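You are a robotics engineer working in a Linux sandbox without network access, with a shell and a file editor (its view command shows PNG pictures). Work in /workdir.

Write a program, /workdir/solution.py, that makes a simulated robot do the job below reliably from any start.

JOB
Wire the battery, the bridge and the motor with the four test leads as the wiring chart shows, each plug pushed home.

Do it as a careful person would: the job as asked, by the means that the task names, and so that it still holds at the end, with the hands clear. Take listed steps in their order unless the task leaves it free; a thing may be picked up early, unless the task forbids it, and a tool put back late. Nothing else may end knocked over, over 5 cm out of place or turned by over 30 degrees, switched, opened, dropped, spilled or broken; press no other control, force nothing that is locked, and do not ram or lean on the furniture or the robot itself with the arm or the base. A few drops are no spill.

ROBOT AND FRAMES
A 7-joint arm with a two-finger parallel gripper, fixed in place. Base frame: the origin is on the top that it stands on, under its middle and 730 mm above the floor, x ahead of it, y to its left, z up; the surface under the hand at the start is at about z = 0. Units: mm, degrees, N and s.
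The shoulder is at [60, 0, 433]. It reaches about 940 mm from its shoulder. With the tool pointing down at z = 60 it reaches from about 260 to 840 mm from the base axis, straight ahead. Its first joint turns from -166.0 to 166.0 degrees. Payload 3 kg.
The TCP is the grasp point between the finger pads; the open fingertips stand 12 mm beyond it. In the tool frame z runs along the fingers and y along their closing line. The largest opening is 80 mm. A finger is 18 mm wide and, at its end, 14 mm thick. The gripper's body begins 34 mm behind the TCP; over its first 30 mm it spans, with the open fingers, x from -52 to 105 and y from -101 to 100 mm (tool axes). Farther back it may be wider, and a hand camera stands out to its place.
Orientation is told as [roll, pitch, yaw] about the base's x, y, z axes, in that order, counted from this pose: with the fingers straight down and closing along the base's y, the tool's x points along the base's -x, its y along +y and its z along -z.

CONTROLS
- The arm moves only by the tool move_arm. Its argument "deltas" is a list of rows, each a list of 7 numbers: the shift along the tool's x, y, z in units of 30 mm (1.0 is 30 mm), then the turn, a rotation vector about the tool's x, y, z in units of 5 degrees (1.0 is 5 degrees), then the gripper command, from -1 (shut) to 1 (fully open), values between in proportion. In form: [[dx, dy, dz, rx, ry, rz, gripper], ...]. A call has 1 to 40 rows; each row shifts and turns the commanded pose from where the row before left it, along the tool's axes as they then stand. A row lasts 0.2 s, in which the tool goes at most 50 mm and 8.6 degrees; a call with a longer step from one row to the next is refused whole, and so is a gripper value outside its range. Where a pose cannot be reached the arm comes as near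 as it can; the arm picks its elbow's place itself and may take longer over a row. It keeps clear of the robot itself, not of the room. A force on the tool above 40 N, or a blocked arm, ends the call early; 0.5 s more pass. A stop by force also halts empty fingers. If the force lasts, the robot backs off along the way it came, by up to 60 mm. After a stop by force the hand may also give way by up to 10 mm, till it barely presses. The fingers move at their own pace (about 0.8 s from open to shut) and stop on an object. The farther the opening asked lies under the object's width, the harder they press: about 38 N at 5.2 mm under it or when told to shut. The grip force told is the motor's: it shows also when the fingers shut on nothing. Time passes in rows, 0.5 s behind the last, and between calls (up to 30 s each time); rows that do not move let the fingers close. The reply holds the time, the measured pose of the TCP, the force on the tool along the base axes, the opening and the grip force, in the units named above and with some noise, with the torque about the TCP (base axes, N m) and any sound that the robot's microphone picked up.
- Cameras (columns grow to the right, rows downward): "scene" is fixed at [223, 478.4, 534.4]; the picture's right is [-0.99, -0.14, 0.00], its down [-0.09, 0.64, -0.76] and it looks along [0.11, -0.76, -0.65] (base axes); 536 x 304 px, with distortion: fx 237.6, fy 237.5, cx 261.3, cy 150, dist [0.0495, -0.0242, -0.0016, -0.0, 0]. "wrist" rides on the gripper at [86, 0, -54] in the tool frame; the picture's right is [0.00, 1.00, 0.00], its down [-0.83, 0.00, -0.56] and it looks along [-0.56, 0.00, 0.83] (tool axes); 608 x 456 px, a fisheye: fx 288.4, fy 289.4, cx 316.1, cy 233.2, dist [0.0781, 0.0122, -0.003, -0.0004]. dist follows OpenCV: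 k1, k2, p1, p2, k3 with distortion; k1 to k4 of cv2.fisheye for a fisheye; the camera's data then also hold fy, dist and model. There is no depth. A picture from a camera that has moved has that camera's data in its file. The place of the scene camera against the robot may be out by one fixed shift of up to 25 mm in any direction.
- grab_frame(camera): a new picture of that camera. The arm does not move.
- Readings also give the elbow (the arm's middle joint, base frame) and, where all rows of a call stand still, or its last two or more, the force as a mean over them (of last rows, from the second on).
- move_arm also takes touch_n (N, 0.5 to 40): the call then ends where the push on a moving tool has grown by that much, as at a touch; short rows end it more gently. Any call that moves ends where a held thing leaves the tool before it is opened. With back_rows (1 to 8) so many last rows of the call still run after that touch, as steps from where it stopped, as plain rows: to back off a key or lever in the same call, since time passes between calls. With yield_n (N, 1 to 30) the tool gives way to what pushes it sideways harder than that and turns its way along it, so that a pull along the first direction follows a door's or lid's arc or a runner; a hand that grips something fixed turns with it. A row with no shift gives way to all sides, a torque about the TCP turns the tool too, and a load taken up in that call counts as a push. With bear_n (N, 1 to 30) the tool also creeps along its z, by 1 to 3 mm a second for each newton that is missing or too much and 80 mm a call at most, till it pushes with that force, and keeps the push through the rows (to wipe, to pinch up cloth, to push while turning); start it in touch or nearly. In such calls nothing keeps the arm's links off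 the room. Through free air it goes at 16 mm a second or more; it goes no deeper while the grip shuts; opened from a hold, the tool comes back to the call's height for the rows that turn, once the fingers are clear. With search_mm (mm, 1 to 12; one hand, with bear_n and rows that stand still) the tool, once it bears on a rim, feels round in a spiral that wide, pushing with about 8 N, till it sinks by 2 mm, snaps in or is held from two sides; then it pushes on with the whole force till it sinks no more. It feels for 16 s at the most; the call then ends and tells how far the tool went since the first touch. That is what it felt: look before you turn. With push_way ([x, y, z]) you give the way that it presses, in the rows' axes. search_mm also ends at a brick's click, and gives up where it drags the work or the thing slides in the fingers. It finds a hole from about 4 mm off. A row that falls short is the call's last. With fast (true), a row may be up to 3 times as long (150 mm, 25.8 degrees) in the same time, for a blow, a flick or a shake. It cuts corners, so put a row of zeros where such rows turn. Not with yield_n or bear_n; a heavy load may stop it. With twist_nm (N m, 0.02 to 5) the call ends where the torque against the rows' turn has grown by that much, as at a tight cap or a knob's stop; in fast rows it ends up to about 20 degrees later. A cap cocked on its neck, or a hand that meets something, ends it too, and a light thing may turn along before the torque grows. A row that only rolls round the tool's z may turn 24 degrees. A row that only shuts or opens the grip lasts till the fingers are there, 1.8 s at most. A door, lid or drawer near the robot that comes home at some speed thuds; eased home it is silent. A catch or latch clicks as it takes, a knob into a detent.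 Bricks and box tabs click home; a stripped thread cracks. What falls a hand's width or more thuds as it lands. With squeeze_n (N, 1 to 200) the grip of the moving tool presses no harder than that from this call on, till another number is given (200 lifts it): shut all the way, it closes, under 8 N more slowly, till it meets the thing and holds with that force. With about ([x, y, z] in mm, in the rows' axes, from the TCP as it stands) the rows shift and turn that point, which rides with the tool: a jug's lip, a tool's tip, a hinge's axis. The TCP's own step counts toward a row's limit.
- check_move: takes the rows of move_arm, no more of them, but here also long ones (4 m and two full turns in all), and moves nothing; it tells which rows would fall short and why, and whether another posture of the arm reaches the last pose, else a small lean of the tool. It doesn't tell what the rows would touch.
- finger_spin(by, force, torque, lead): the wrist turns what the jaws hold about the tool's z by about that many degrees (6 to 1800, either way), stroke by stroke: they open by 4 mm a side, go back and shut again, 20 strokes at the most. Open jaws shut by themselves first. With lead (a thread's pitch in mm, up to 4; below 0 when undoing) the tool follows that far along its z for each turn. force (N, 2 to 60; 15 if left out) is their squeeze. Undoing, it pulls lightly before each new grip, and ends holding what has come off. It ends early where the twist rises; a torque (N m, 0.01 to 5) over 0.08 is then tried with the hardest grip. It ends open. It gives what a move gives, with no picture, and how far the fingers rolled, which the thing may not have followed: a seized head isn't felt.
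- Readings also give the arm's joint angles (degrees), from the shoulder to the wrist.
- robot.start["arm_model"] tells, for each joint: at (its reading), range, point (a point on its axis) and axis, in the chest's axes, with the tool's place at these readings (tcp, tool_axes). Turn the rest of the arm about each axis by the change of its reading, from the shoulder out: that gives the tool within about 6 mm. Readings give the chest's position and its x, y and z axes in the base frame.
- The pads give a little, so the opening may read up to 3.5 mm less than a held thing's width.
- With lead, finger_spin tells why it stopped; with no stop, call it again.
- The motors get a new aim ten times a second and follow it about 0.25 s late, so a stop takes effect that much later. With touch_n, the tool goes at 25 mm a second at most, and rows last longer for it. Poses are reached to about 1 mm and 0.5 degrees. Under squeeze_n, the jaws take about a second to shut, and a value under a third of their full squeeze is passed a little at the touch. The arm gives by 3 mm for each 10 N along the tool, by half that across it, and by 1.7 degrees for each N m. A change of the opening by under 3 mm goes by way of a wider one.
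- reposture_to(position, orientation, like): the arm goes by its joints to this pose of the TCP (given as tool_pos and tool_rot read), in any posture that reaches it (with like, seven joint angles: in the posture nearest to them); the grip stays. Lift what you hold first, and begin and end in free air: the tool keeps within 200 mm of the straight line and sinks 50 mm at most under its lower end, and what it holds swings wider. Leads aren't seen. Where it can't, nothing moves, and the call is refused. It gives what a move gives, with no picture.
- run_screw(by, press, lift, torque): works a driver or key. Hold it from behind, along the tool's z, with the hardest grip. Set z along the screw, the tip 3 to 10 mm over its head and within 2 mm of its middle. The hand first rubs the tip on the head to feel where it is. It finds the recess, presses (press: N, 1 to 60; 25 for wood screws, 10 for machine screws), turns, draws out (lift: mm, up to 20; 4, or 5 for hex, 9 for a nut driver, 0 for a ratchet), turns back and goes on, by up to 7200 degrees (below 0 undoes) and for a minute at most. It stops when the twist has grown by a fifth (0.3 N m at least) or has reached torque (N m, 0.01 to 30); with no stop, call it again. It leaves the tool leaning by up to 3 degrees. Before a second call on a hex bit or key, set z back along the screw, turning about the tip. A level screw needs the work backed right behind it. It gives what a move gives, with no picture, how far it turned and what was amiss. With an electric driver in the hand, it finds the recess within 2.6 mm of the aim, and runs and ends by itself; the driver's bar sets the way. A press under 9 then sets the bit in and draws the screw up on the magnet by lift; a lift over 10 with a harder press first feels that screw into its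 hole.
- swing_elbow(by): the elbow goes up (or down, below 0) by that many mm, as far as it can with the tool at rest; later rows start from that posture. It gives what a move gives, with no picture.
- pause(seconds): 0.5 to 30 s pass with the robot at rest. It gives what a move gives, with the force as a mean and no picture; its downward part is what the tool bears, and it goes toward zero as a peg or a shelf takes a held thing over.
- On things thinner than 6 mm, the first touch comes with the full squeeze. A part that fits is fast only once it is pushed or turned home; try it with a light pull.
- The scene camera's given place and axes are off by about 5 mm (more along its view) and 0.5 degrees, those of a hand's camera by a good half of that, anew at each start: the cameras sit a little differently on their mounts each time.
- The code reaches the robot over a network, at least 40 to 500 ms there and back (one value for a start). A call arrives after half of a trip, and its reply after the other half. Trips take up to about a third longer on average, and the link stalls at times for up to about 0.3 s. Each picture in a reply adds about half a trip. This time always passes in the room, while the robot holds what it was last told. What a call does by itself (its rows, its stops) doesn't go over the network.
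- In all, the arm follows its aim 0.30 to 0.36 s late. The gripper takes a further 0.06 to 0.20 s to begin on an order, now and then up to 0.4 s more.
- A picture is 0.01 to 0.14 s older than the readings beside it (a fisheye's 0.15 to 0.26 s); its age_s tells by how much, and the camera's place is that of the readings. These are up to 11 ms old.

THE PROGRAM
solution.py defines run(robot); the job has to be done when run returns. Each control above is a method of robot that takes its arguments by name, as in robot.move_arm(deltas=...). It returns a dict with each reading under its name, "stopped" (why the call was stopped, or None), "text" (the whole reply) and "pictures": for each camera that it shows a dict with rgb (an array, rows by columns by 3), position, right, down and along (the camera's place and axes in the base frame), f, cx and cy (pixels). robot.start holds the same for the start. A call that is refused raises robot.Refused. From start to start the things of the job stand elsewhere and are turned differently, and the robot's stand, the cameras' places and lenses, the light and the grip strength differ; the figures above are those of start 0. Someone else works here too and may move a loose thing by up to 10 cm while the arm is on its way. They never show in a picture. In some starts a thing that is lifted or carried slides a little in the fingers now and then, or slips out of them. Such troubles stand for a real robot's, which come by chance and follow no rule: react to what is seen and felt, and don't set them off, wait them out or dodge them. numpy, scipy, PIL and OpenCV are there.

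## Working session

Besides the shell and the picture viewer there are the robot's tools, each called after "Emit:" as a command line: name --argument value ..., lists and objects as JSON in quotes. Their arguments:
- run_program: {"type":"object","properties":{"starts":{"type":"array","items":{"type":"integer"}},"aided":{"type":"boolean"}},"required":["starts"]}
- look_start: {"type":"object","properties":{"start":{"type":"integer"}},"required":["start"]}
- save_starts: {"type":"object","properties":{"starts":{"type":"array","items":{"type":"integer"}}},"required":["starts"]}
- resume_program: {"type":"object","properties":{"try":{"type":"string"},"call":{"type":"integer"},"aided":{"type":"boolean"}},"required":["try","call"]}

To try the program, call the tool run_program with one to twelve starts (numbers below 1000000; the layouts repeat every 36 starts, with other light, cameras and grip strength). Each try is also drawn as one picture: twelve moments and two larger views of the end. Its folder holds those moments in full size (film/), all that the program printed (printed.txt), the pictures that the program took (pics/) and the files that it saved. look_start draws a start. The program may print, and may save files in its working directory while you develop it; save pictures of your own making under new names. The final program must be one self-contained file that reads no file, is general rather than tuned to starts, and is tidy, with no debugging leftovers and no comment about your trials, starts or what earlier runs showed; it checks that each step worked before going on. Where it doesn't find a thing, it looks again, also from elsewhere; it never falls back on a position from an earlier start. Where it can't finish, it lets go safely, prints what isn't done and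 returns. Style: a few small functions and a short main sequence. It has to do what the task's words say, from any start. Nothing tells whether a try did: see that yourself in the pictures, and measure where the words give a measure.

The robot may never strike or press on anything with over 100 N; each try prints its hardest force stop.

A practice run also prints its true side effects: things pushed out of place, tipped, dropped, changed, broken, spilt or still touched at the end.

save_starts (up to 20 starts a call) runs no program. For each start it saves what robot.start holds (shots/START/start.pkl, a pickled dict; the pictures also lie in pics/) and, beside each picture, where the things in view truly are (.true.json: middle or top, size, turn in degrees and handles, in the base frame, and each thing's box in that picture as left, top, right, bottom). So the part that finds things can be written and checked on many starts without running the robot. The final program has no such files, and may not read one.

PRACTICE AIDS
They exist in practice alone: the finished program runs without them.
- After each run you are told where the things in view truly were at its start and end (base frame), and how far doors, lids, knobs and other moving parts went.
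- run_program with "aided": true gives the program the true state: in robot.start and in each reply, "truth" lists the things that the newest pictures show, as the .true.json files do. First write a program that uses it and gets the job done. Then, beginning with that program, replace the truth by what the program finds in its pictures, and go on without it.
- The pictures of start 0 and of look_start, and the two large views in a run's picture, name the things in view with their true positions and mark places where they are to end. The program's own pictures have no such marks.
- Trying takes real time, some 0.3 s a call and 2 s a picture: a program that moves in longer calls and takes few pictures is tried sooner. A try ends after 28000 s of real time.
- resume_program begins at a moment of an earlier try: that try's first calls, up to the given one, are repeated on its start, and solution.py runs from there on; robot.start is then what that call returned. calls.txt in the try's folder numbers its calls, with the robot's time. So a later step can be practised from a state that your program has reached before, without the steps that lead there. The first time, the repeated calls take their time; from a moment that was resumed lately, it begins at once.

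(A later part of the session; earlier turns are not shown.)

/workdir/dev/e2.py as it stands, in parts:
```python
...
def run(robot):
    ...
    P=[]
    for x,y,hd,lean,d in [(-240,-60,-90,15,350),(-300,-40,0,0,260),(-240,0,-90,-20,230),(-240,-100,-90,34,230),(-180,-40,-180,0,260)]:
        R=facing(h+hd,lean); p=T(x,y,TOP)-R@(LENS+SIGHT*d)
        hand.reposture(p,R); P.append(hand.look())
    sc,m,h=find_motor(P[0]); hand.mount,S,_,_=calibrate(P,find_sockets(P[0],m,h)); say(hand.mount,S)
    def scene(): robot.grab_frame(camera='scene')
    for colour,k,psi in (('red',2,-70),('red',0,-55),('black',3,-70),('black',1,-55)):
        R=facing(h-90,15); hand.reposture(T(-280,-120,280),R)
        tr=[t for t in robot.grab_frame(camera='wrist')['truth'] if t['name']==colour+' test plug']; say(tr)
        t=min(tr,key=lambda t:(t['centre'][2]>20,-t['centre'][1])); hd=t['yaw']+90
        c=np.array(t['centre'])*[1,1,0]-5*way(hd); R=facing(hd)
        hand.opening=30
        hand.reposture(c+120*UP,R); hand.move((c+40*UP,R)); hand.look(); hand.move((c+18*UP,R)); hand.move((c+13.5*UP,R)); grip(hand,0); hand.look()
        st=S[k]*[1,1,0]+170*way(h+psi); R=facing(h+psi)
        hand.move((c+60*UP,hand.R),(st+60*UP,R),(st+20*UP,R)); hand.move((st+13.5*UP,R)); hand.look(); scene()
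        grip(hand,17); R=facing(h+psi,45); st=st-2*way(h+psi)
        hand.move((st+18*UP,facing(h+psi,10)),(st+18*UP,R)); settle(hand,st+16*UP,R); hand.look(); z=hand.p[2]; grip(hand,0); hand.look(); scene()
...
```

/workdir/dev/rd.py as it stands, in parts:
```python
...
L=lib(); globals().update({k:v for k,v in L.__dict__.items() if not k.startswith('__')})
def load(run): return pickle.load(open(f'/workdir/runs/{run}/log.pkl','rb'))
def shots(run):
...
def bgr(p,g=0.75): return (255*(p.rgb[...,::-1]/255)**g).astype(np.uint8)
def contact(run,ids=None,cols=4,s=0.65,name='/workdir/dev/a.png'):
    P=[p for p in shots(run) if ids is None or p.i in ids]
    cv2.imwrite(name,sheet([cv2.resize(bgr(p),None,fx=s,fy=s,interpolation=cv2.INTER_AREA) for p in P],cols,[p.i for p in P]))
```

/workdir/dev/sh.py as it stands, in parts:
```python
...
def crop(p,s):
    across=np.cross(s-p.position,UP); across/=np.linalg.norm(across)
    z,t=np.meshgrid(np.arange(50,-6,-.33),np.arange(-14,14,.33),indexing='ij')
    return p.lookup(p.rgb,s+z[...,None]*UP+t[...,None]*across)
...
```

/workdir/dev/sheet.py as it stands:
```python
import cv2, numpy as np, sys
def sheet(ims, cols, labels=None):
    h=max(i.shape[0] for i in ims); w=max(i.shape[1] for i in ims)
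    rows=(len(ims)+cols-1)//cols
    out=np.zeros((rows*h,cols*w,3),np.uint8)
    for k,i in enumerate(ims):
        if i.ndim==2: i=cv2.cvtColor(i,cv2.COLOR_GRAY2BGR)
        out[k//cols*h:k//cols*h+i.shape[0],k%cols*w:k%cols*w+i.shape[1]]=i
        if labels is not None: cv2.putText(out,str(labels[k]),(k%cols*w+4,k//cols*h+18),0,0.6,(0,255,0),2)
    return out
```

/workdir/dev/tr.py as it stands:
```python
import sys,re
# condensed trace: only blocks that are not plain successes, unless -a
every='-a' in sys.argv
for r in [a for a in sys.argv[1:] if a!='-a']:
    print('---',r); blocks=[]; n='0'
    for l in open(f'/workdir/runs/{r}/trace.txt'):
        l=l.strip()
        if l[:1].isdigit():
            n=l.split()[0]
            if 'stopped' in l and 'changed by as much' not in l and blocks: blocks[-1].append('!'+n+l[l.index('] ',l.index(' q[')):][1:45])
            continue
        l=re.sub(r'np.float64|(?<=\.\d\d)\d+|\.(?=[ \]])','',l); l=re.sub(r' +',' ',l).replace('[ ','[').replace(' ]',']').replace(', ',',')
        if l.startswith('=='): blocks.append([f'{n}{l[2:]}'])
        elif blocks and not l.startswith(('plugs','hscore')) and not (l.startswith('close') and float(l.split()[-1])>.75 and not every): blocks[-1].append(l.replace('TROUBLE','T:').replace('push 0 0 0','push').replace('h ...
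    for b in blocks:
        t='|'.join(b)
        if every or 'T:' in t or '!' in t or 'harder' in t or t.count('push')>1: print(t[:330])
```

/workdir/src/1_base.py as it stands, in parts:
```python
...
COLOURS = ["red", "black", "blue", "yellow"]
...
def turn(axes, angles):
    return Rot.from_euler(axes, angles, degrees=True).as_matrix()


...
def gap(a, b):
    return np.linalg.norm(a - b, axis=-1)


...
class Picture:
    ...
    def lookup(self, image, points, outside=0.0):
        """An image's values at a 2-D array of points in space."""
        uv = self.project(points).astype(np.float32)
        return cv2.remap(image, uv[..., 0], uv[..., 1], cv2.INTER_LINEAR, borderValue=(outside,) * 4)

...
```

```bash
cd /workdir/dev; python tr.py 016_start28 016_start21 -a | cut -c1-330; python tr.py 016_start34 -a | cut -c1-250 | head -14
```

```text
--- 016_start28
12 IN+|pick [224 -228 6] -32 0 0 3.3|close [-0.2 0.5 0] 1 0.97|lay out [125 -246 6] -90|brush -0.5|push -2 0 0 0.9 snap|h IN+ [-0.6] 0.0
49 +12 V|pick [108 -237 6] -108 0 0 2.5|close [0.5 0.2 0] 1 0.97|brush -0.6|push -2 0 0 1.0 snap|h +12 V [0.2] -0.3
80 IN-|shift [102 -93 6] 26 -> [100 -211 6] -28 (0,0,0,0,0) 1.9|close [2 2 0] 0 0.69
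100 IN-|pick [99 -210 6] -25 0 0 3.7|close [-0.3 0 0] 0 0.81|lay out [202 -250 6] -80|brush -0.9|push -2 0 0 0.8 snap|h IN- [-0.3] 0.0
134 0 V|pick [242 -218 6] -96 0 0 2.9|close [-0.2 0.1 0] -1 0.82|brush -1.3|push -2 0 0 1.0 snap|h 0 V [-0.3] -0.2
165 OUT A|shift [369 -238 6] -155 -> [356 -293 6] -140 (0,-25,0,-8,3) 4.3|close [0.1 0.2 0] 1 0.96
184 OUT A|pick [357 -298 6] -141 0 0 2.4|close [-0.4 0.2 0] -1 0.93|lay out [244 -250 6] -80|brush -0.8|push -2 0 0 2.5 snap|h OUT A [2.6 2.9 2.9 2.4 2.9] -0.3|T: high|brush -2.5|push -2 0 0 12.6|push -5 1.5 0 14.1|push 4 0 0 4.2|harder 3.4 snap|h OUT A [1.4 1.4 2.1 1.1 1.9] -0.3|T: high|brush -0.7|push -2 0 0 2.4 snap|h OUT A [
336 SLOW|pick [217 -247 6] -102 0 0 2.5|close [0.3 0.8 0] 0 0.91|brush -0.3|push -2 0 0 0.6 snap|h SLOW [-0.1] -0.2
366 OUT B|pick [267 -163 6] -179 0 0 2.5|close [-0.1 0.4 0] 0 0.96|lay out [286 -250 6] -80|brush 0.0|push -2 0 0 0.7 snap|h OUT B [-0.6] -0.1
398 COMMON|pick [245 -206 6] -105 0 0 2.5|close [0 0.2 0] 1 0.96|brush -0.4 stopped|push -2 0 0 0.8 snap|h COMMON [-0.6] -0.2
428 IN+|h IN+ [-0.3] -0.3
433 +12 V|h +12 V [0.2] -0.3
437 IN-|h IN- [-0.6] -0.3
441 0 V|h 0 V [-0.3] -0.3
445 OUT A|h OUT A [0.9 0.9] -0.3
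451 SLOW|h SLOW [-0.1] -0.3
455 OUT B|h OUT B [-1.1] -0.3
459 COMMON|h COMMON [-0.8] -0.3|real 1706.75
--- 016_start21
12 IN+|shift [277 -128 6] 10 -> [126 -280 6] -100 (180,0,0,0,0) 2.9|close [1.3 -0.2 0] -1 0.96
31 IN+|pick [131 -280 6] -119 0 0 2.7|close [-0.1 0 0] 1 0.97|lay out [125 -246 6] -90|brush -1.4|push -2 0 0 0.7 snap|h IN+ [-0.7] 0.0
64 +12 V|pick [112 -261 6] -100 0 0 3.1|close [0.3 -0.4 0] 1 0.96|brush -1.6|push -2 0 0 2.2 snap|h +12 V [1.6 1.3 1.8 1.1 2.1] -0.3|T: high|brush -1.6|push -2 0 0 2.5 snap|h +12 V [1.8 1.6 1.8 1.6 2.1] -0.3|T: high|brush -3.3|push -2 0 0 1.8 snap|h +12 V [2.3 2.3 2.8 1.8 3.3] -0.3|T: high|brush -2.9|push -2 0 0 1.9 snap|h +12 V
226 IN-|pick [158 -252 6] -24 -24 0 6.4|close [-0.9 -0.5 0] 0 0.79|lay out [304 -232 6] -80|brush -0.3|push -2 0 0 14.1|push -5 1.5 0 0.3 snap|h IN- [-0.2] -0.3
266 0 V|pick [350 -250 6] -81 0 0 3.3|close [-0.6 0.2 0] -1 0.79|brush -0.8|push -2 0 0 0.5 snap|h 0 V [-1.7] -0.2
297 OUT A|pick [223 -174 6] 172 0 0 2.4|close [0.3 0.3 0] 0 0.96|lay out [313 -243 6] -80|brush -1.3|push -2 0 0 1.7 snap|h OUT A [0.2] -0.4
328 SLOW|pick [298 -235 6] -102 0 0 2.6|close [-0.6 0.1 0] -1 0.85|brush -1.3|push -2 0 0 0.8 snap|h SLOW [-0.7] -0.2
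358 OUT B|pick [407 -134 6] 171 -24 0 3.9|close [-0.6 -0 0] 0 0.97|lay out [285 -250 6] -80|brush -1.5|push -2 0 0 0.8 snap|h OUT B [-0.5] -0.4
391 COMMON|pick [273 -228 6] -92 -24 0 4.0|close [-0.2 0 0] 0 0.95|brush -1.0|push -2 0 0 13.4|push -5 1.5 0 13.6|push 4 0 0 15.0|brush -1.3|push -2 0 0 0.7 snap|h COMMON [-1.2] -0.5|h +12 V [3.6 2.3 2.6 2.1 2.8] -0.6|T: high|reposture_to REFUSED it found no way there; nothing moved|T: the arm did not get to its place|reposture_
--- 016_start34
12 IN+|shift [59 -148 6] 5 -> [194 -217 6] -12 (0,0,0,0,3) 3.0|close [-1 -0.7 0] -1 0.94
32 IN+|pick [191 -219 6] -25 0 0 4.5|close [-0.2 0.1 0] 0 0.91|lay out [160 -250 6] -90|brush 3.1|push -2 0 0 14.3|push -5 1.5 0 13.3|push 4 0 0 6.0|harder 1.8 snap|h IN+ [-0.9] 0.0
76 +12 V|pick [212 -252 6] -78 -12 0 3.4|close [0.1 -0.2 0] 0 0.97|brush -2.3|push -2 0 0 0.7 snap|h +12 V [0.3] -0.5
106 IN-|pick [133 -161 6] -60 12 0 4.1|close [-0.1 -0.2 0] 0 0.8|lay out [167 -246 6] -80|brush -2.6|push -2 0 0 3.8 snap|h IN- [3.6 3.3 3.1 3.1 3.6] 0.0|T: high|brush -1.9|push -2 0 0 12.6|push -5 1.5 0 13.9|push 4 0 0 4.3|harder 4.2 snap|h IN- [3.3
204 0 V|T: no loose black plug was found within reach
211 0 V|rescue|lay out [167 -246 6] -80|brush -0.4|push -2 0 0 1.3 snap
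240 IN-|h IN- [1.3 1.1] 0.2
245 0 V|rescue|lay out [133 -238 6] -80|brush -1.9|push -2 0 0 2.2 snap
274 IN-|h IN- [1.6 1.8 1.3] 0.2
281 0 V|rescue|lay out [133 -238 6] -80|brush -0.9|push -2 0 0 2.2 snap
311 IN-|h IN- [1.8 1.6 1.6] 0.2
318 0 V|rescue|lay out [133 -238 6] -80|brush -0.8|push -2 0 0 13.8|push -5 1.5 0 13.6|push 4 0 0 4.3|harder 2.2 snap
357 IN-|h IN- [1.1] 0.2
```

```bash
cd /workdir/dev; cat > crop.py <<'E'
from rd import *
# crop.py run:from-to ... : centre crops of held-plug / inspection views
T=[];lab=[]
for a in sys.argv[1:]:
    run,r=a.split(':'); rs=[tuple(map(int,(x.split('-')*2)[:2])) for x in r.split(',')]
    for p in shots(run):
        if any(lo<=p.i<=hi for lo,hi in rs) and p.tool[2,0]<-0.5:
            T.append(cv2.resize(bgr(p,.6)[130:410,150:480],None,fx=1.1,fy=1.1)); lab.append(run[9:]+'/'+str(p.i))
cv2.imwrite('a.png',sheet(T,5,lab)); print(len(T))
E
python crop.py 016_start28:200-218 016_start21:76-94,104-122 016_start34:120-138
```

```text
14
```

View /workdir/dev/a.png

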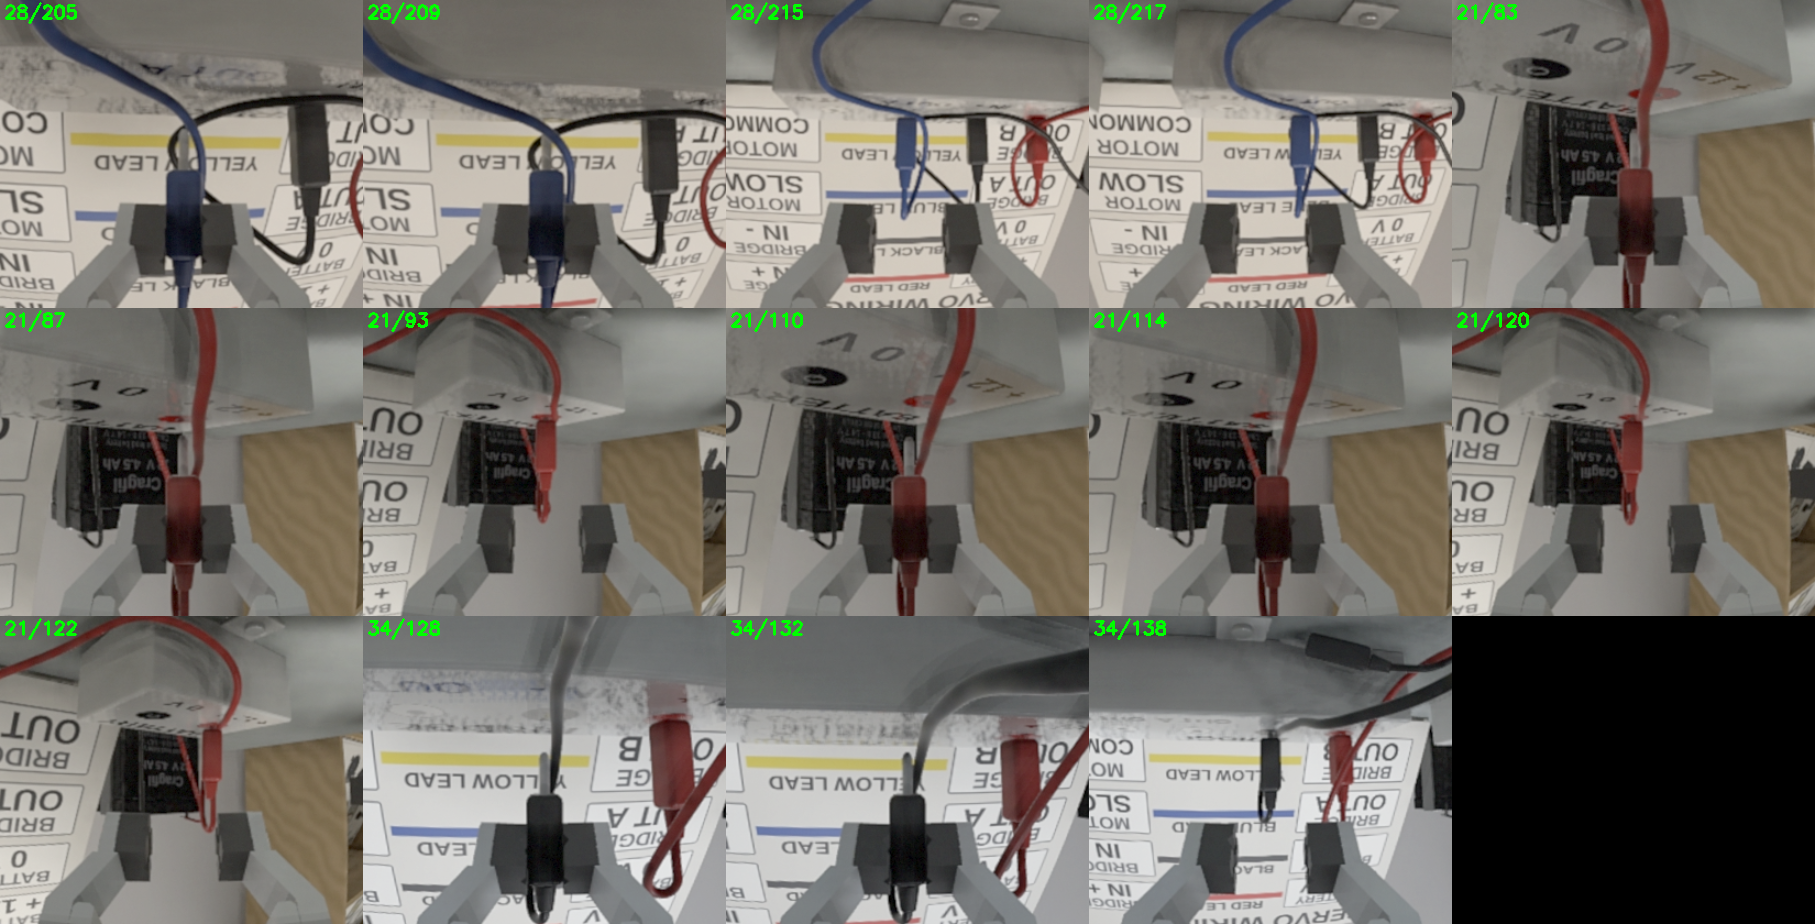

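```bash
cd /workdir/dev; python - <<'E'
from rd import *
import json
P=[p for p in shots('016_start26') if 'sockets' in p.k][0]
x,y=np.meshgrid(np.arange(-50,600,.5),np.arange(60,-480,-.5)); pts=np.stack([x,y,0*x+2],-1)
Q=shots('016_start26'); v=Q[5]
im=P.lookup(bgr(P),pts)
for k in range(0,600,50): cv2.line(im,((k+50)*2,0),((k+50)*2,12),(0,255,0)); cv2.putText(im,str(k),((k+50)*2,25),0,.4,(0,255,0))
for k in range(0,-480,-50): cv2.line(im,(0,(60-k)*2),(12,(60-k)*2),(0,255,0)); cv2.putText(im,str(k),(14,(60-k)*2),0,.4,(0,255,0))
cv2.imwrite('a.png',cv2.resize(im,None,fx=.8,fy=.8))
print([t for t in P.truth if 'red' in t['name']])
for run in sorted(glob.glob('../runs/01[56]*')):
    m={}
    for n,k,r in pickle.load(open(run+'/log.pkl','rb')):
        for c in COLOURS:
            T=[np.array(t['centre']) for t in r.get('truth') or [] if t['name']==c+' test plug']
            if len(T)==2: m[c]=max(m.get(c,0),int(gap(*T)))
    print(run[8:],m)
E
```

```text
[{'name': 'red test lead', 'centre': [343.0, 227.0, 2.0], 'corners': [[436.0, 197.0, 6.0], [440.0, 238.0, 6.0], [266.0, 254.0, 2.0], [262.0, 219.0, 2.0]], 'top_z': 6.0}, {'name': 'red test plug', 'centre': [461.0, 194.0, 6.0], 'size': [12.0, 12.0, 54.0], 'yaw': -95.0, 'tilt': 90, 'foot_top_z': [0.0, 12.0]}, {'name': 'red test plug', 'centre': [465.0, 236.0, 6.0], 'size': [12.0, 12.0, 54.0], 'yaw': -96.0, 'tilt': 90, 'foot_top_z': [0.0, 12.0]}]
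015_start0 {'red': 336, 'black': 352, 'blue': 333, 'yellow': 345}
015_start13 {'red': 338, 'black': 343, 'blue': 331, 'yellow': 347}
015_start19 {'red': 338, 'black': 333, 'blue': 330, 'yellow': 346}
015_start21 {'red': 356, 'black': 335, 'blue': 336, 'yellow': 341}
015_start27 {'red': 353, 'black': 354, 'blue': 336, 'yellow': 342}
015_start28 {'red': 339, 'black': 367, 'blue': 328, 'yellow': 350}
015_start34 {'red': 42, 'black': 343, 'blue': 43, 'yellow': 44}
015_start4 {'red': 341, 'black': 331, 'blue': 334, 'yellow': 341}
015_start5 {'red': 339, 'black': 336, 'blue': 334, 'yellow': 339}
015_start9 {'red': 334, 'black': 335, 'blue': 331, 'yellow': 342}
016_start21 {'red': 354, 'black': 357, 'blue': 334, 'yellow': 344}
016_start26 {'red': 360, 'black': 339, 'blue': 333, 'yellow': 342}
016_start28 {'red': 340, 'black': 350, 'blue': 329, 'yellow': 348}
016_start34 {'red': 339, 'black': 361, 'blue': 42, 'yellow': 44}
```

View /workdir/dev/a.png

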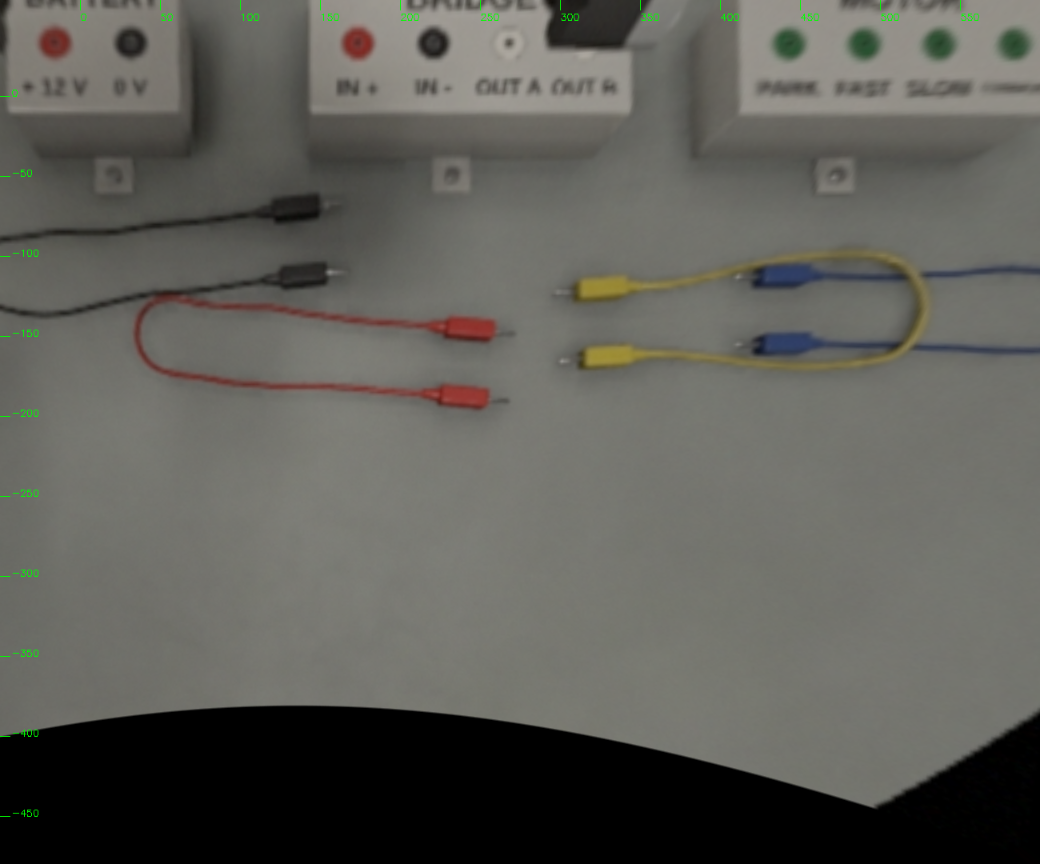

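```bash
cd /workdir/dev; python - <<'E'
from rd import *
for run in ('015_start4','016_start28'):
  for c in ('red','blue'):
    out=[]
    for p in shots(run):
        T=[t for t in p.true if t.colour==c]
        if len(T)==2:
            s=f'{T[0].centre.round().astype(int)}{T[1].centre.round().astype(int)}'.replace('  ',' ').replace('[ ','[')
            if not out or gap(last,np.r_[T[0].centre,T[1].centre])>8: out.append(f'{p.i}:{s}={gap(T[0].centre,T[1].centre):.0f}')
            last=np.r_[T[0].centre,T[1].centre]
    print(run,c,*out[:9],sep='\n   ')
E
```

```text
015_start4
   red
   3:[-221 -237  6][-208 -197  6]=42
   14:[244 -231  6][258 -191  6]=42
   36:[110 -237  6][168  0 76]=254
   42:[110 -237  6][166  2 56]=250
   62:[94 -234  6][132 -214  8]=44
   80:[171 -2 76][207 -238  6]=249
   86:[169 -1 53][207 -238  6]=244
   111:[170 -2 53][0 2 77]=172
   114:[170 -2 53][0 1 53]=170
015_start4
   blue
   3:[-189 -150  6][-183 -107  6]=43
   14:[278 -144  6][285 -102  6]=43
   200:[251  1 77][261 -213  6]=225
   206:[251  1 53][261 -213  6]=219
   228:[251  1 53][493 -3 76]=242
   231:[251  1 53][493 -2 53]=241
016_start28
   red
   3:[-261 -274  6][-240 -237  6]=42
   14:[202 -264  6][224 -228  6]=42
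   38:[107 -240  6][169 12 77]=270
   42:[106 -240  7][168  2 73]=259
   48:[107 -240  6][169  2 53]=255
   69:[2 11 77][169  2 53]=168
   73:[2 -1 74][169  2 53]=168
   79:[2 1 53][169  2 53]=166
016_start28
   blue
   3:[-96 -242  6][-116 -223  6]=27
   14:[368 -237  6][348 -218  6]=27
   186:[357 -297  6][342 -216  6]=82
   205:[253 12 76][216 -256  6]=280
   209:[252  3 74][216 -256  6]=270
   215:[253  2 56][216 -256  6]=266
   232:[251 14 79][216 -256  6]=282
   236:[252  3 73][216 -255  6]=270
   251:[252  3 55][216 -255  6]=266
```

```bash
cd /workdir/dev; python - <<'E'
from rd import *
np.set_printoptions(suppress=True,linewidth=200)
for run,c,lo,hi in (('016_start28','red',24,38),('016_start28','yellow',378,388),('015_start4','blue',190,200)):
    log=load(run); k0=[k for n,k,r in log if 'sockets' in k][0]; o,F=k0['origin'],k0['frame']
    for i in range(lo,hi):
        n,k,r=log[i]
        if 'tool_pos' in r:
            T=[((np.array(t['centre'])-o)@F) for t in r.get('truth') or [] if t['name']==c+' test plug']
            print(i,n[:4],((r['tool_pos']-o)@F).round().astype(int),*[t.round().astype(int) for t in T],round(gap(*T)) if len(T)==2 else '')
E
```

```text
25 move [ 217 -224  220] [ 199 -273    6] [ 226 -229  210] 211
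26 repo [ 191 -249  266] [ 202 -275   10] [ 191 -257  253] 244
27 repo [ 164 -274  310] [ 200 -276   14] [ 157 -277  297] 286
28 repo [ 138 -300  355] [ 200 -278   23] [ 132 -294  343] 327
29 repo [ 111 -325  400] [  72 -265   56] [ 112 -315  390] 340
30 move [ 111 -325  300] [ 108 -264   16] [ 111 -316  290] 279
31 move [206 -31 148] [ 106 -240    6] [206 -20 138] 275
32 repo [206 -31 148] [ 107 -239    6] [204 -25 135] 268
33 repo [205 -31 148] [ 107 -239    6] [202 -26 135] 267
34 repo [204 -32 148] [ 108 -239    6] [205 -22 137] 271
35 move [204   0 122] [ 108 -239    6] [204  10 111] 287
36 move [204   0  87] [ 107 -239    6] [204  10  76] 277
37 move [169   0  87] [ 108 -239    6] [169  10  77] 266
379 move [ 274 -163  220] [ 263 -164  210] [ 263 -111    6] 211
380 repo [ 283 -330  400] [ 281 -319  390] [ 231 -205   65] 348
381 move [ 283 -331  301] [ 281 -321  290] [ 262 -234   15] 289
382 move [338 -31 148] [335 -21 138] [ 255 -216    7] 248
383 repo [338 -30 148] [336 -20 138] [ 245 -210    6] 249
384 move [331   0 123] [330  10 113] [ 244 -210    6] 259
385 move [332   0  87] [331   9  75] [ 244 -210    6] 245
386 move [297   1  87] [295  11  75] [ 244 -210    6] 237
190 move [ 285 -145   16] [ 276 -144    6] [ 283 -102    6] 43
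192 move [ 285 -145  220] [ 276 -144  210] [ 283 -102    6] 208
193 repo [ 295 -311  400] [ 290 -304  390] [ 259 -201   73] 335
194 move [ 295 -311  300] [ 290 -304  290] [ 280 -230   11] 289
195 move [280 -32 148] [274 -26 138] [ 272 -216    6] 231
196 repo [280 -32 149] [274 -25 139] [ 272 -216    6] 233
197 move [258  -8 123] [253  -1 113] [ 265 -213    8] 237
198 move [259  -8 100] [253  -1  90] [ 262 -211    6] 226
199 move [259  -7  87] [253  -1  77] [ 262 -211    6] 222
```

```bash
cd /workdir/dev; python - <<'E'
from rd import *
np.set_printoptions(suppress=True,linewidth=200)
run='016_start34'; log=load(run); k0=[k for n,k,r in log if 'sockets' in k][0]; o,F=k0['origin'],k0['frame']
for i in list(range(117,128))+list(range(218,230)):
    n,k,r=log[i]
    if 'tool_pos' in r:
        T=[((np.array(t['centre'])-o)@F) for t in r.get('truth') or [] if t['name']=='black test plug']
        print(i,n[:4],((r['tool_pos']-o)@F).round().astype(int),*[t.round().astype(int) for t in T],round(gap(*T)) if len(T)==2 else '')
S=[p for p in shots(run) if p.i<260 and p.tcp[2]>200 and p.i>70]
ids=[p.i for p in S][2:8]; print(ids)
contact(run,ids,cols=3,s=.95)
E
python tr.py 016_start26 -a | cut -c1-260 | head -40
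```

```text
117 move [ 130 -156   16] [ 135 -108   10] [ 136 -163    6] 55
119 move [ 130 -156  220] [ 150 -111   23] [ 136 -163  210] 195
120 repo [ 142 -241  310] [166 -72  41] [ 137 -246  299] 313
121 repo [ 154 -326  401] [175 -62 137] [ 153 -317  392] 361
122 move [ 154 -325  299] [178 -69  56] [ 153 -316  290] 341
123 move [254 -30 148] [185 -52  14] [253 -21 139] 146
124 repo [254 -31 149] [185 -52  12] [252 -22 140] 148
125 move [249   1 123] [185 -51  12] [247  10 114] 134
126 move [247   1  86] [185 -51  12] [246  10  77] 108
127 move [213   0  86] [185 -51  12] [211   9  78] 93
218 move [225 -78  99] [189 -50  11] [211  -1  54] 69
219 move [225 -78  99] [189 -50  11] [211  -1  54] 69
220 move [212 -11  65] [189 -50  11] [211  -1  54] 69
221 move [212 -11  65] [189 -50  11] [211  -1  54] 69
222 move [213 -10  92] [189 -50  11] [211   0  81] 89
223 move [212 -11 221] [189 -51  13] [211  -1 210] 204
224 repo [ 183 -168  310] [176 -60  20] [ 182 -158  300] 297
225 repo [ 153 -326  400] [171 -74 123] [ 152 -316  389] 360
226 move [ 154 -324  300] [172 -73  52] [ 152 -315  289] 339
227 move [253 -29 148] [183 -52  11] [252 -20 137] 147
228 repo [254 -30 148] [183 -52  11] [252 -21 137] 147
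229 move [247   2 123] [183 -52  11] [246  11 112] 135
[109, 111, 207, 209, 213, 215]
--- 016_start26
12 IN+|pick [237 -189 6] -6 0 0 3.9|close [0.5 -0.3 0] 0 0.98|lay out [160 -250 6] -90|brush -0.4|push -2 0 0 14.6|push -5 1.5 0 0.4 snap|h IN+ [-0.6] 0.0
51 +12 V|pick [143 -279 6] -106 0 0 2.5|close [0.5 0.5 0] 0 0.97|brush -0.7|push -2 0 0 0.6 snap|h +12 V [-0.6] -0.3
83 IN-|pick [139 -114 6] 7 -12 0 4.3|close [-0.5 0.3 0] 0 0.78|lay out [202 -250 6] -80|brush 0.5|push -2 0 0 0.6 snap|h IN- [-0.8] -0.6
118 0 V|pick [238 -251 6] -103 0 0 2.8|close [0.4 -0.3 0] 0 0.82|brush -0.9|push -2 0 0 0.6 snap|h 0 V [-0.6] -0.6
149 OUT A|shift [436 -156 6] -180 -> [388 -267 6] -148 (0,0,0,0,3) 2.1|close [0.7 -0.1 0] 1 0.95
168 OUT A|pick [388 -268 6] -155 0 0 2.8|close [0.5 0.3 0] -1 0.93|lay out [244 -250 6] -80|brush -0.5|push -2 0 0 2.3 snap|h OUT A [1.6 1.8 1.3 1.1 1.3] -0.6|T: high|brush -1.3|push -2 0 0 2.2 snap|h OUT A [2.8 2.8 3.1 2.6 2.8] -0.6|T: high|brush -2.3|push -2
333 SLOW|pick [204 -254 6] -105 0 0 2.5|close [0.8 0.6 0] 0 0.93|brush -0.7|push -2 0 0 0.4 snap|h SLOW [-0.1] -0.6
363 OUT B|pick [304 -142 6] 158 0 0 2.5|close [0.6 0.1 0] 0 0.97|lay out [286 -250 6] -80|brush -1.1|push -2 0 0 3.8 snap|h OUT B [2.6 2.3 2.3 2.8 2.6] -0.6|T: high|brush -2.8|push -2 0 0 6.7|harder -4.5|h OUT B [3.8 4.3 4.6 4.3 4.1] -0.6|T: high|brush -4.1|pu
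541 COMMON|pick [326 -253 6] -85 0 0 2.6|close [0.3 -0 0] 0 0.94|brush -1.0|push -2 0 0 0.9 snap|h COMMON [-0.8] -0.6|h OUT A [2.8 2.6 3.1 2.8 2.8] -0.6|T: high|brush -1.9|push -2 0 0 3.1 snap|h OUT A [1.6 2.3 2.1 2.6 2.3] -0.6|T: high|brush -1.9|push -2 0 0 1
731 IN+|h IN+ [-0.8] -0.6
736 +12 V|h +12 V [-1.1] -0.6
740 IN-|h IN- [-0.6] -0.6
744 0 V|h 0 V [-0.3] -0.6
748 SLOW|h SLOW [-1.1] -0.3
753 COMMON|h COMMON [-1.3] -0.6
757 OUT A|h OUT A [0.3] -0.6
762 OUT B|h OUT B [1.1 0.3] -0.6|real 2947.13
```

View /workdir/dev/a.png

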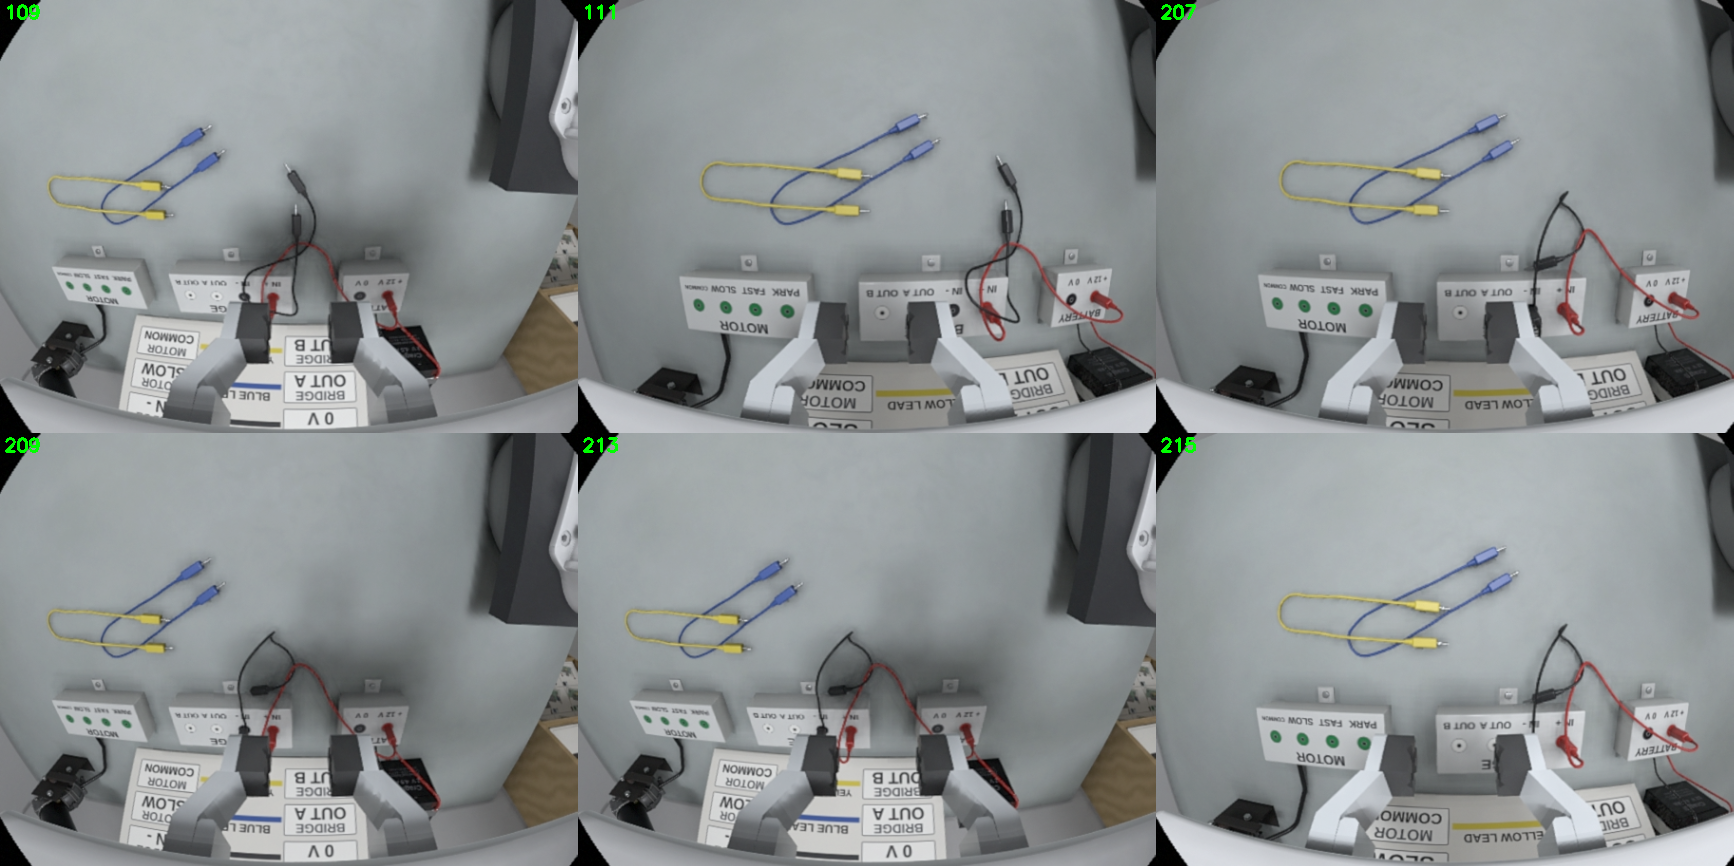

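```bash
cd /workdir/dev; python - <<'E'
from rd import *
lay=pickle.load(open('lay.pkl','rb')); T=[];lab=[]
for s,(o,h,_) in list(lay.items()):
    st=pickle.load(open(f'../shots/{s}/start.pkl','rb'))
    x,y=np.meshgrid(np.arange(-300,700,4.),np.arange(100,-700,-4.)); pts=np.stack([x,y,0*x],-1)@turn('z',h).T+o
    p=Picture(st['pictures']['scene']); im=p.lookup(bgr(p),pts)
    cv2.line(im,(50,125),(200,125),(0,255,0)); cv2.line(im,(75,25),(208,25),(0,0,255))
    T.append(im); lab.append(s)
cv2.imwrite('a.png',sheet(T,7,lab))
E
```

```text
(no output)
```

View /workdir/dev/a.png

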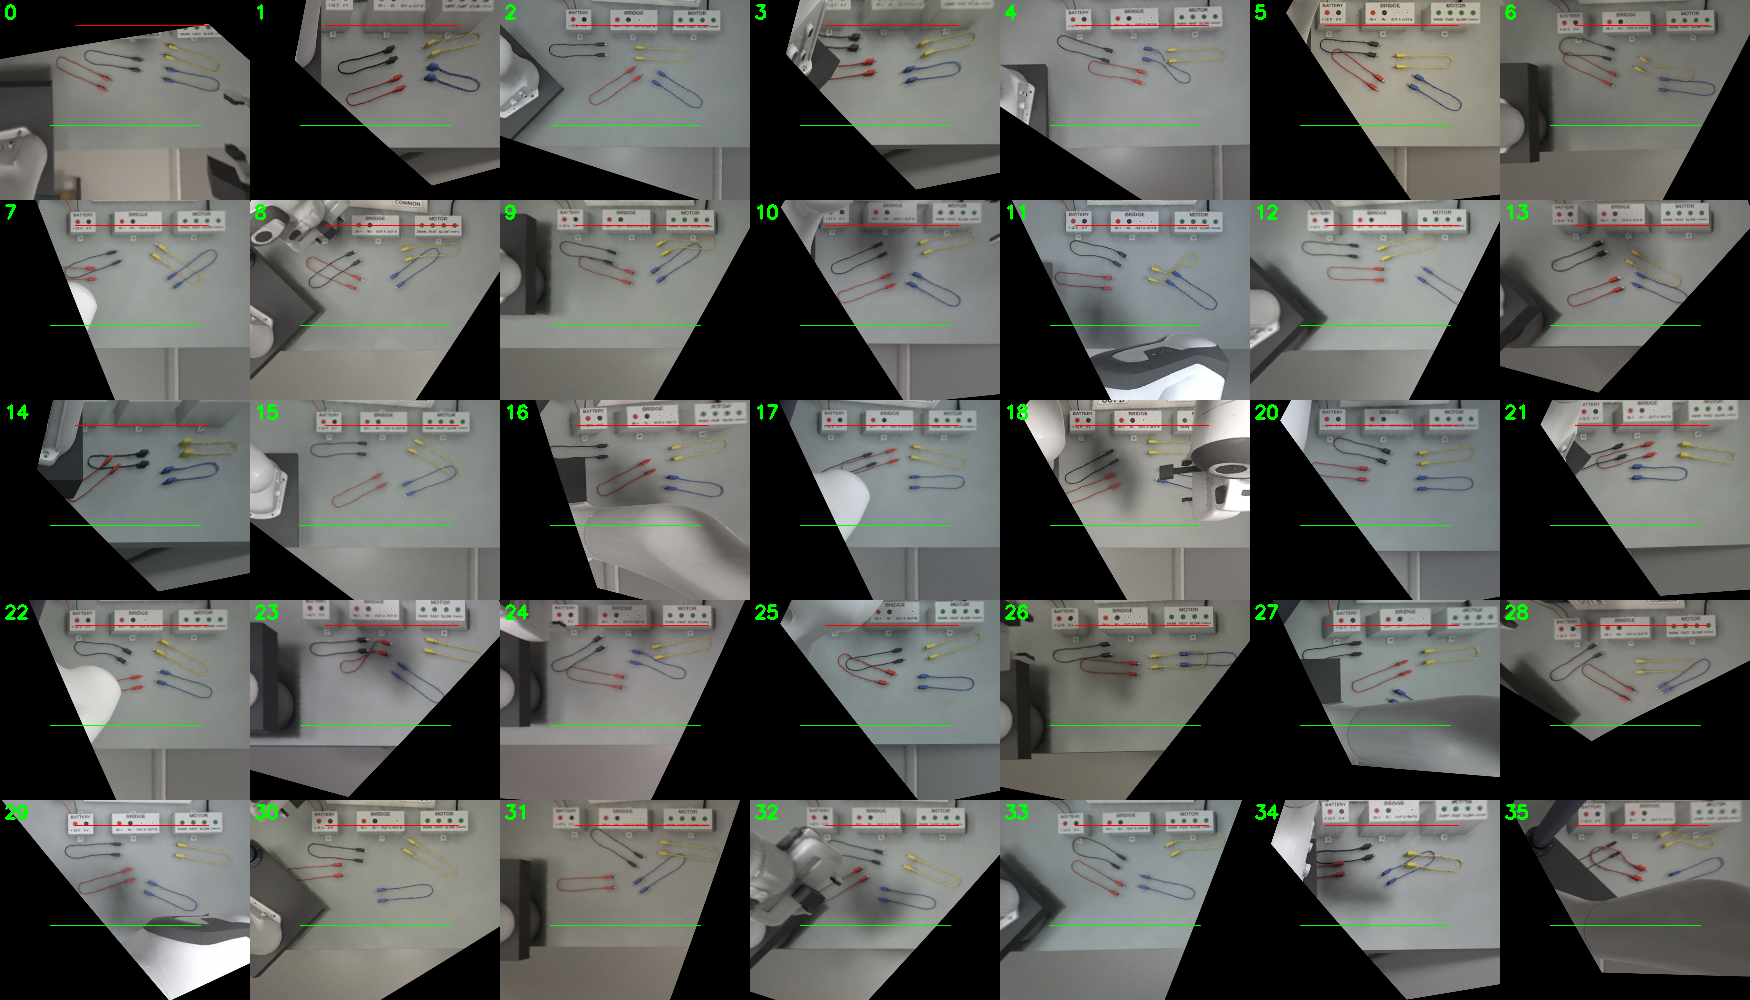

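```bash
cd /workdir/dev; python - <<'E'
from rd import *
import json
for s in range(36):
    T={}
    for f in('scene','wrist'):
        for t in json.load(open(f'../shots/{s}/pics/000_{f}.true.json'))['things']:
            if 'test' in t['name']: T[(t['name'],tuple(t['centre']))]=t
    o=[f"{n.split()[0]}-{n.split()[2]}:{c[2]:.0f}/{t.get('top_z',t.get('tilt'))}" for (n,c),t in T.items() if ('lead' in n and (c[2]>2 or t['top_z']>6)) or ('plug' in n and c[2]>6)]
    if o: print(s,*o)
T=[];lab=[]
for run in ('015_start5','015_start9','015_start21','015_start34','015_start4','015_start28','013_start7','013_start17','013_start35'):
    try: Q=shots(run); k=[i for i,p in enumerate(Q) if 'sockets' in p.k][0]
    except Exception as e: print(run,e); continue
    x,y=np.meshgrid(np.arange(-100,560,1/1.3),np.arange(-40,-300,-1/1.3)); pts=np.stack([x,y,0*x+2],-1)
    p=min(Q[k-1:k+1],key=lambda p:p.position[0]); T.append(p.lookup(bgr(p),pts)); lab.append(run)
cv2.imwrite('a.png',sheet(T,2,lab))
E
```

```text
5 black-lead:3/6.0
6 black-lead:4/6.0
7 red-lead:3/6.0 blue-lead:4/7.0
8 red-lead:4/6.0 black-lead:4/7.0 yellow-lead:3/6.0
9 black-lead:3/6.0 yellow-lead:3/6.0
14 red-lead:3/7.0
15 blue-lead:3/6.0 yellow-lead:3/6.0
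17 black-lead:3/6.0
19 blue-lead:3/7.0 yellow-lead:3/6.0
21 black-lead:3/6.0
24 black-lead:3/6.0
25 red-lead:4/6.0
26 yellow-lead:3/6.0
28 blue-lead:3/6.0
31 yellow-lead:3/7.0
33 black-lead:3/6.0
34 yellow-lead:4/7.0
35 red-lead:7/14.0
013_start7 list index out of range
013_start17 list index out of range
013_start35 list index out of range
```

View /workdir/dev/a.png

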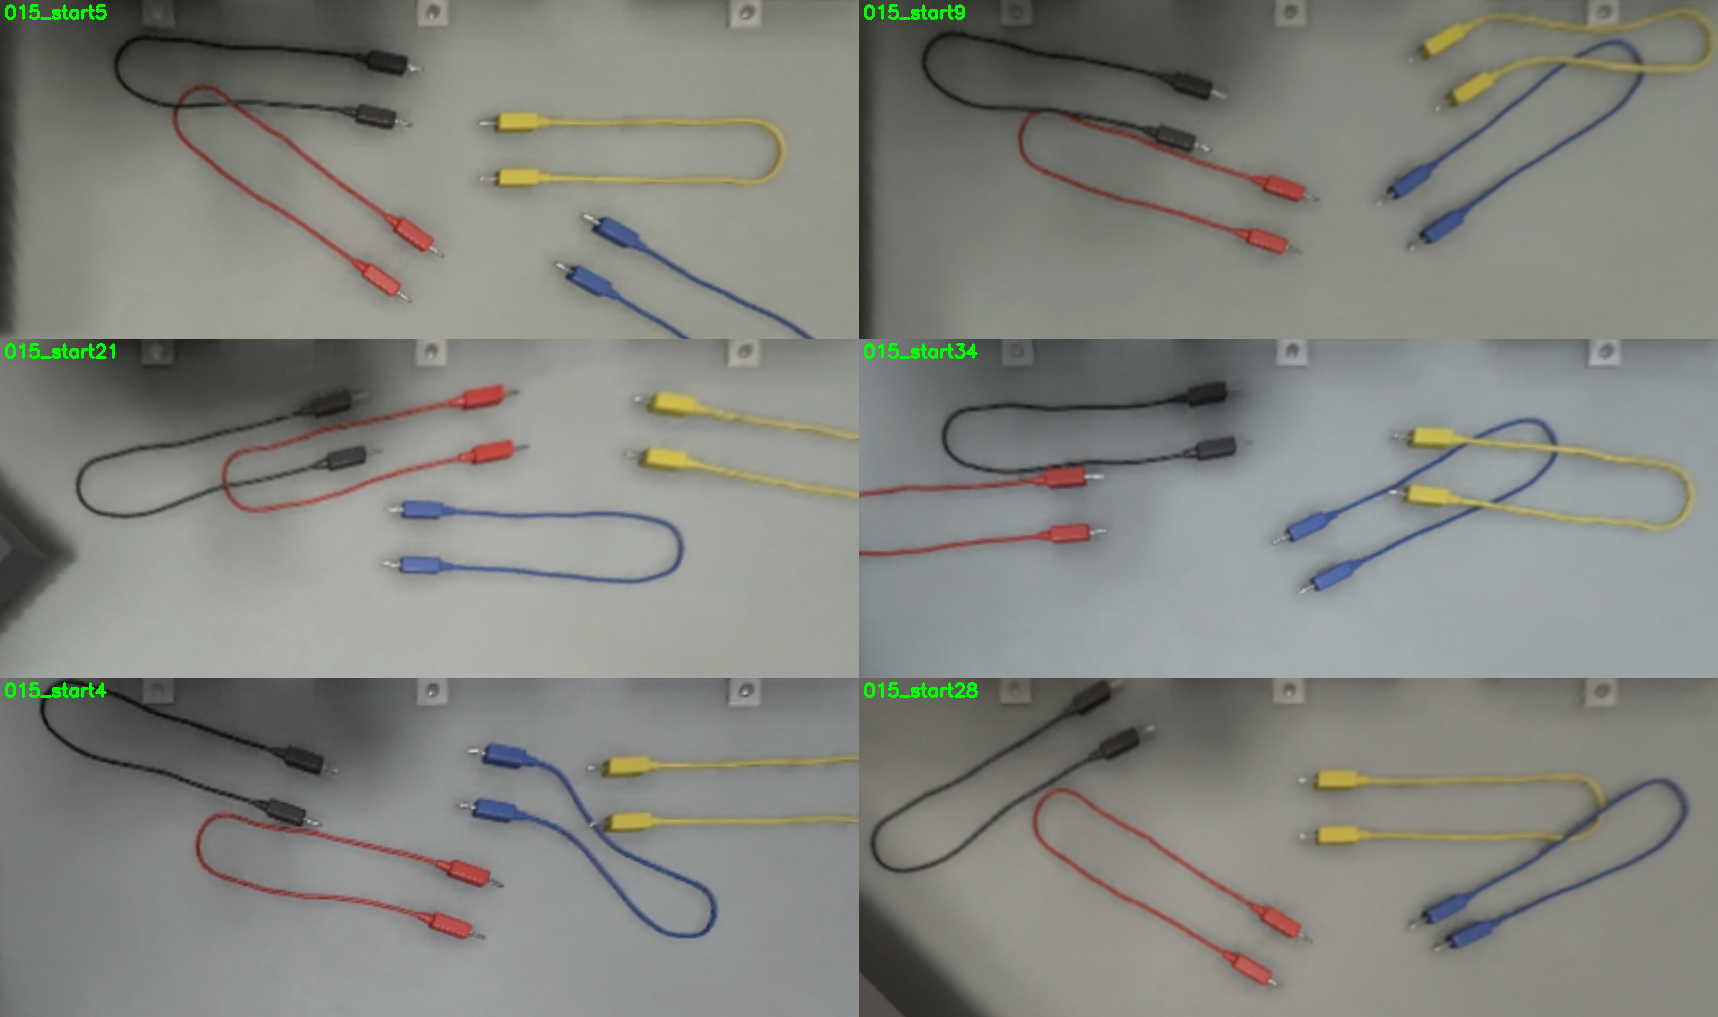

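```bash
cd /workdir/dev; cat > mv.py <<'E'
from rd import *
# calls at which a lead other than the held one moved by >25 mm
np.set_printoptions(suppress=True,linewidth=200)
for run in sys.argv[1:]:
    log=load(run); k0=[k for n,k,r in log if 'sockets' in k][0]; o,F=k0['origin'],k0['frame']; last={}; out=[]
    for i,(n,k,r) in enumerate(log[:520]):
        if 'tool_pos' not in r: continue
        tcp=(r['tool_pos']-o)@F; T=r.get('truth') or []
        pl=[t for t in T if 'plug' in t['name']]
        held=min(pl,key=lambda t:gap(np.array(t['centre']),r['tool_pos'])) if pl else None
        held=held['name'].split()[0] if held and gap(np.array(held['centre']),r['tool_pos'])<30 else None
        for t in T:
            if 'lead' in t['name']:
                c=t['name'].split()[0]; p=(np.array(t['centre'])-o)@F
                if c==held or c not in last: last[c]=(p,i,c==held)
                elif last[c][2]: last[c]=(p,i,False)
                elif gap(p,last[c][0])>25: out.append(f"{i}{n[:1]}({str(held)[:3]}):{c[:3]}{(p-last[c][0]).round().astype(int).tolist()}".replace(' ','')); last[c]=(p,i,False)
    print(run,*out[:14])
E
python mv.py $(cd ../runs; ls -d 015_* 016_*) | cut -c1-420; python - <<'E'
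from rd import *
S=[p.i for p in shots('016_start34') if 12<p.i<90 and p.tcp[2]>90]; print(S)
contact('016_start34',[18,37,40,81,84],cols=3,s=.9) if 0 else contact('016_start34',[S[k] for k in (2,4,5,8,9)],cols=3,s=.9)
E
```

```text
015_start0
015_start13 245m(Non):red[1,-3,32] 246r(Non):red[-7,35,-74] 358m(bla):red[-22,18,-4]
015_start19
015_start21 44r(red):bla[28,-28,6] 45r(red):bla[-10,-25,-7]
015_start27
015_start28
015_start34
015_start4
015_start5
015_start9
016_start21 45r(red):bla[17,-23,4]
016_start26 162m(blu):yel[1,-2,37] 163r(blu):yel[-24,-89,5] 164m(blu):yel[12,11,-21] 166m(blu):yel[-10,-10,-21] 181m(blu):yel[-6,-18,41] 182r(blu):yel[15,14,-41]
016_start28
016_start34 25m(red):bla[0,0,39] 26r(red):bla[40,-29,10] 27r(red):bla[49,-31,10] 28m(red):bla[-18,6,-24] 29m(red):bla[18,0,-24] 45m(red):bla[10,-18,158] 46r(red):bla[15,-14,19] 47r(red):bla[5,-32,21] 48r(red):bla[3,-41,47] 49r(red):bla[7,-24,58] 50m(red):bla[-4,1,-103] 51m(red):bla[47,247,-130] 54m(red):bla[8,14,-29] 89m(red):bla[-23,-12,-12]
[14, 16, 20, 34, 36, 40, 75, 79, 81, 84]
```

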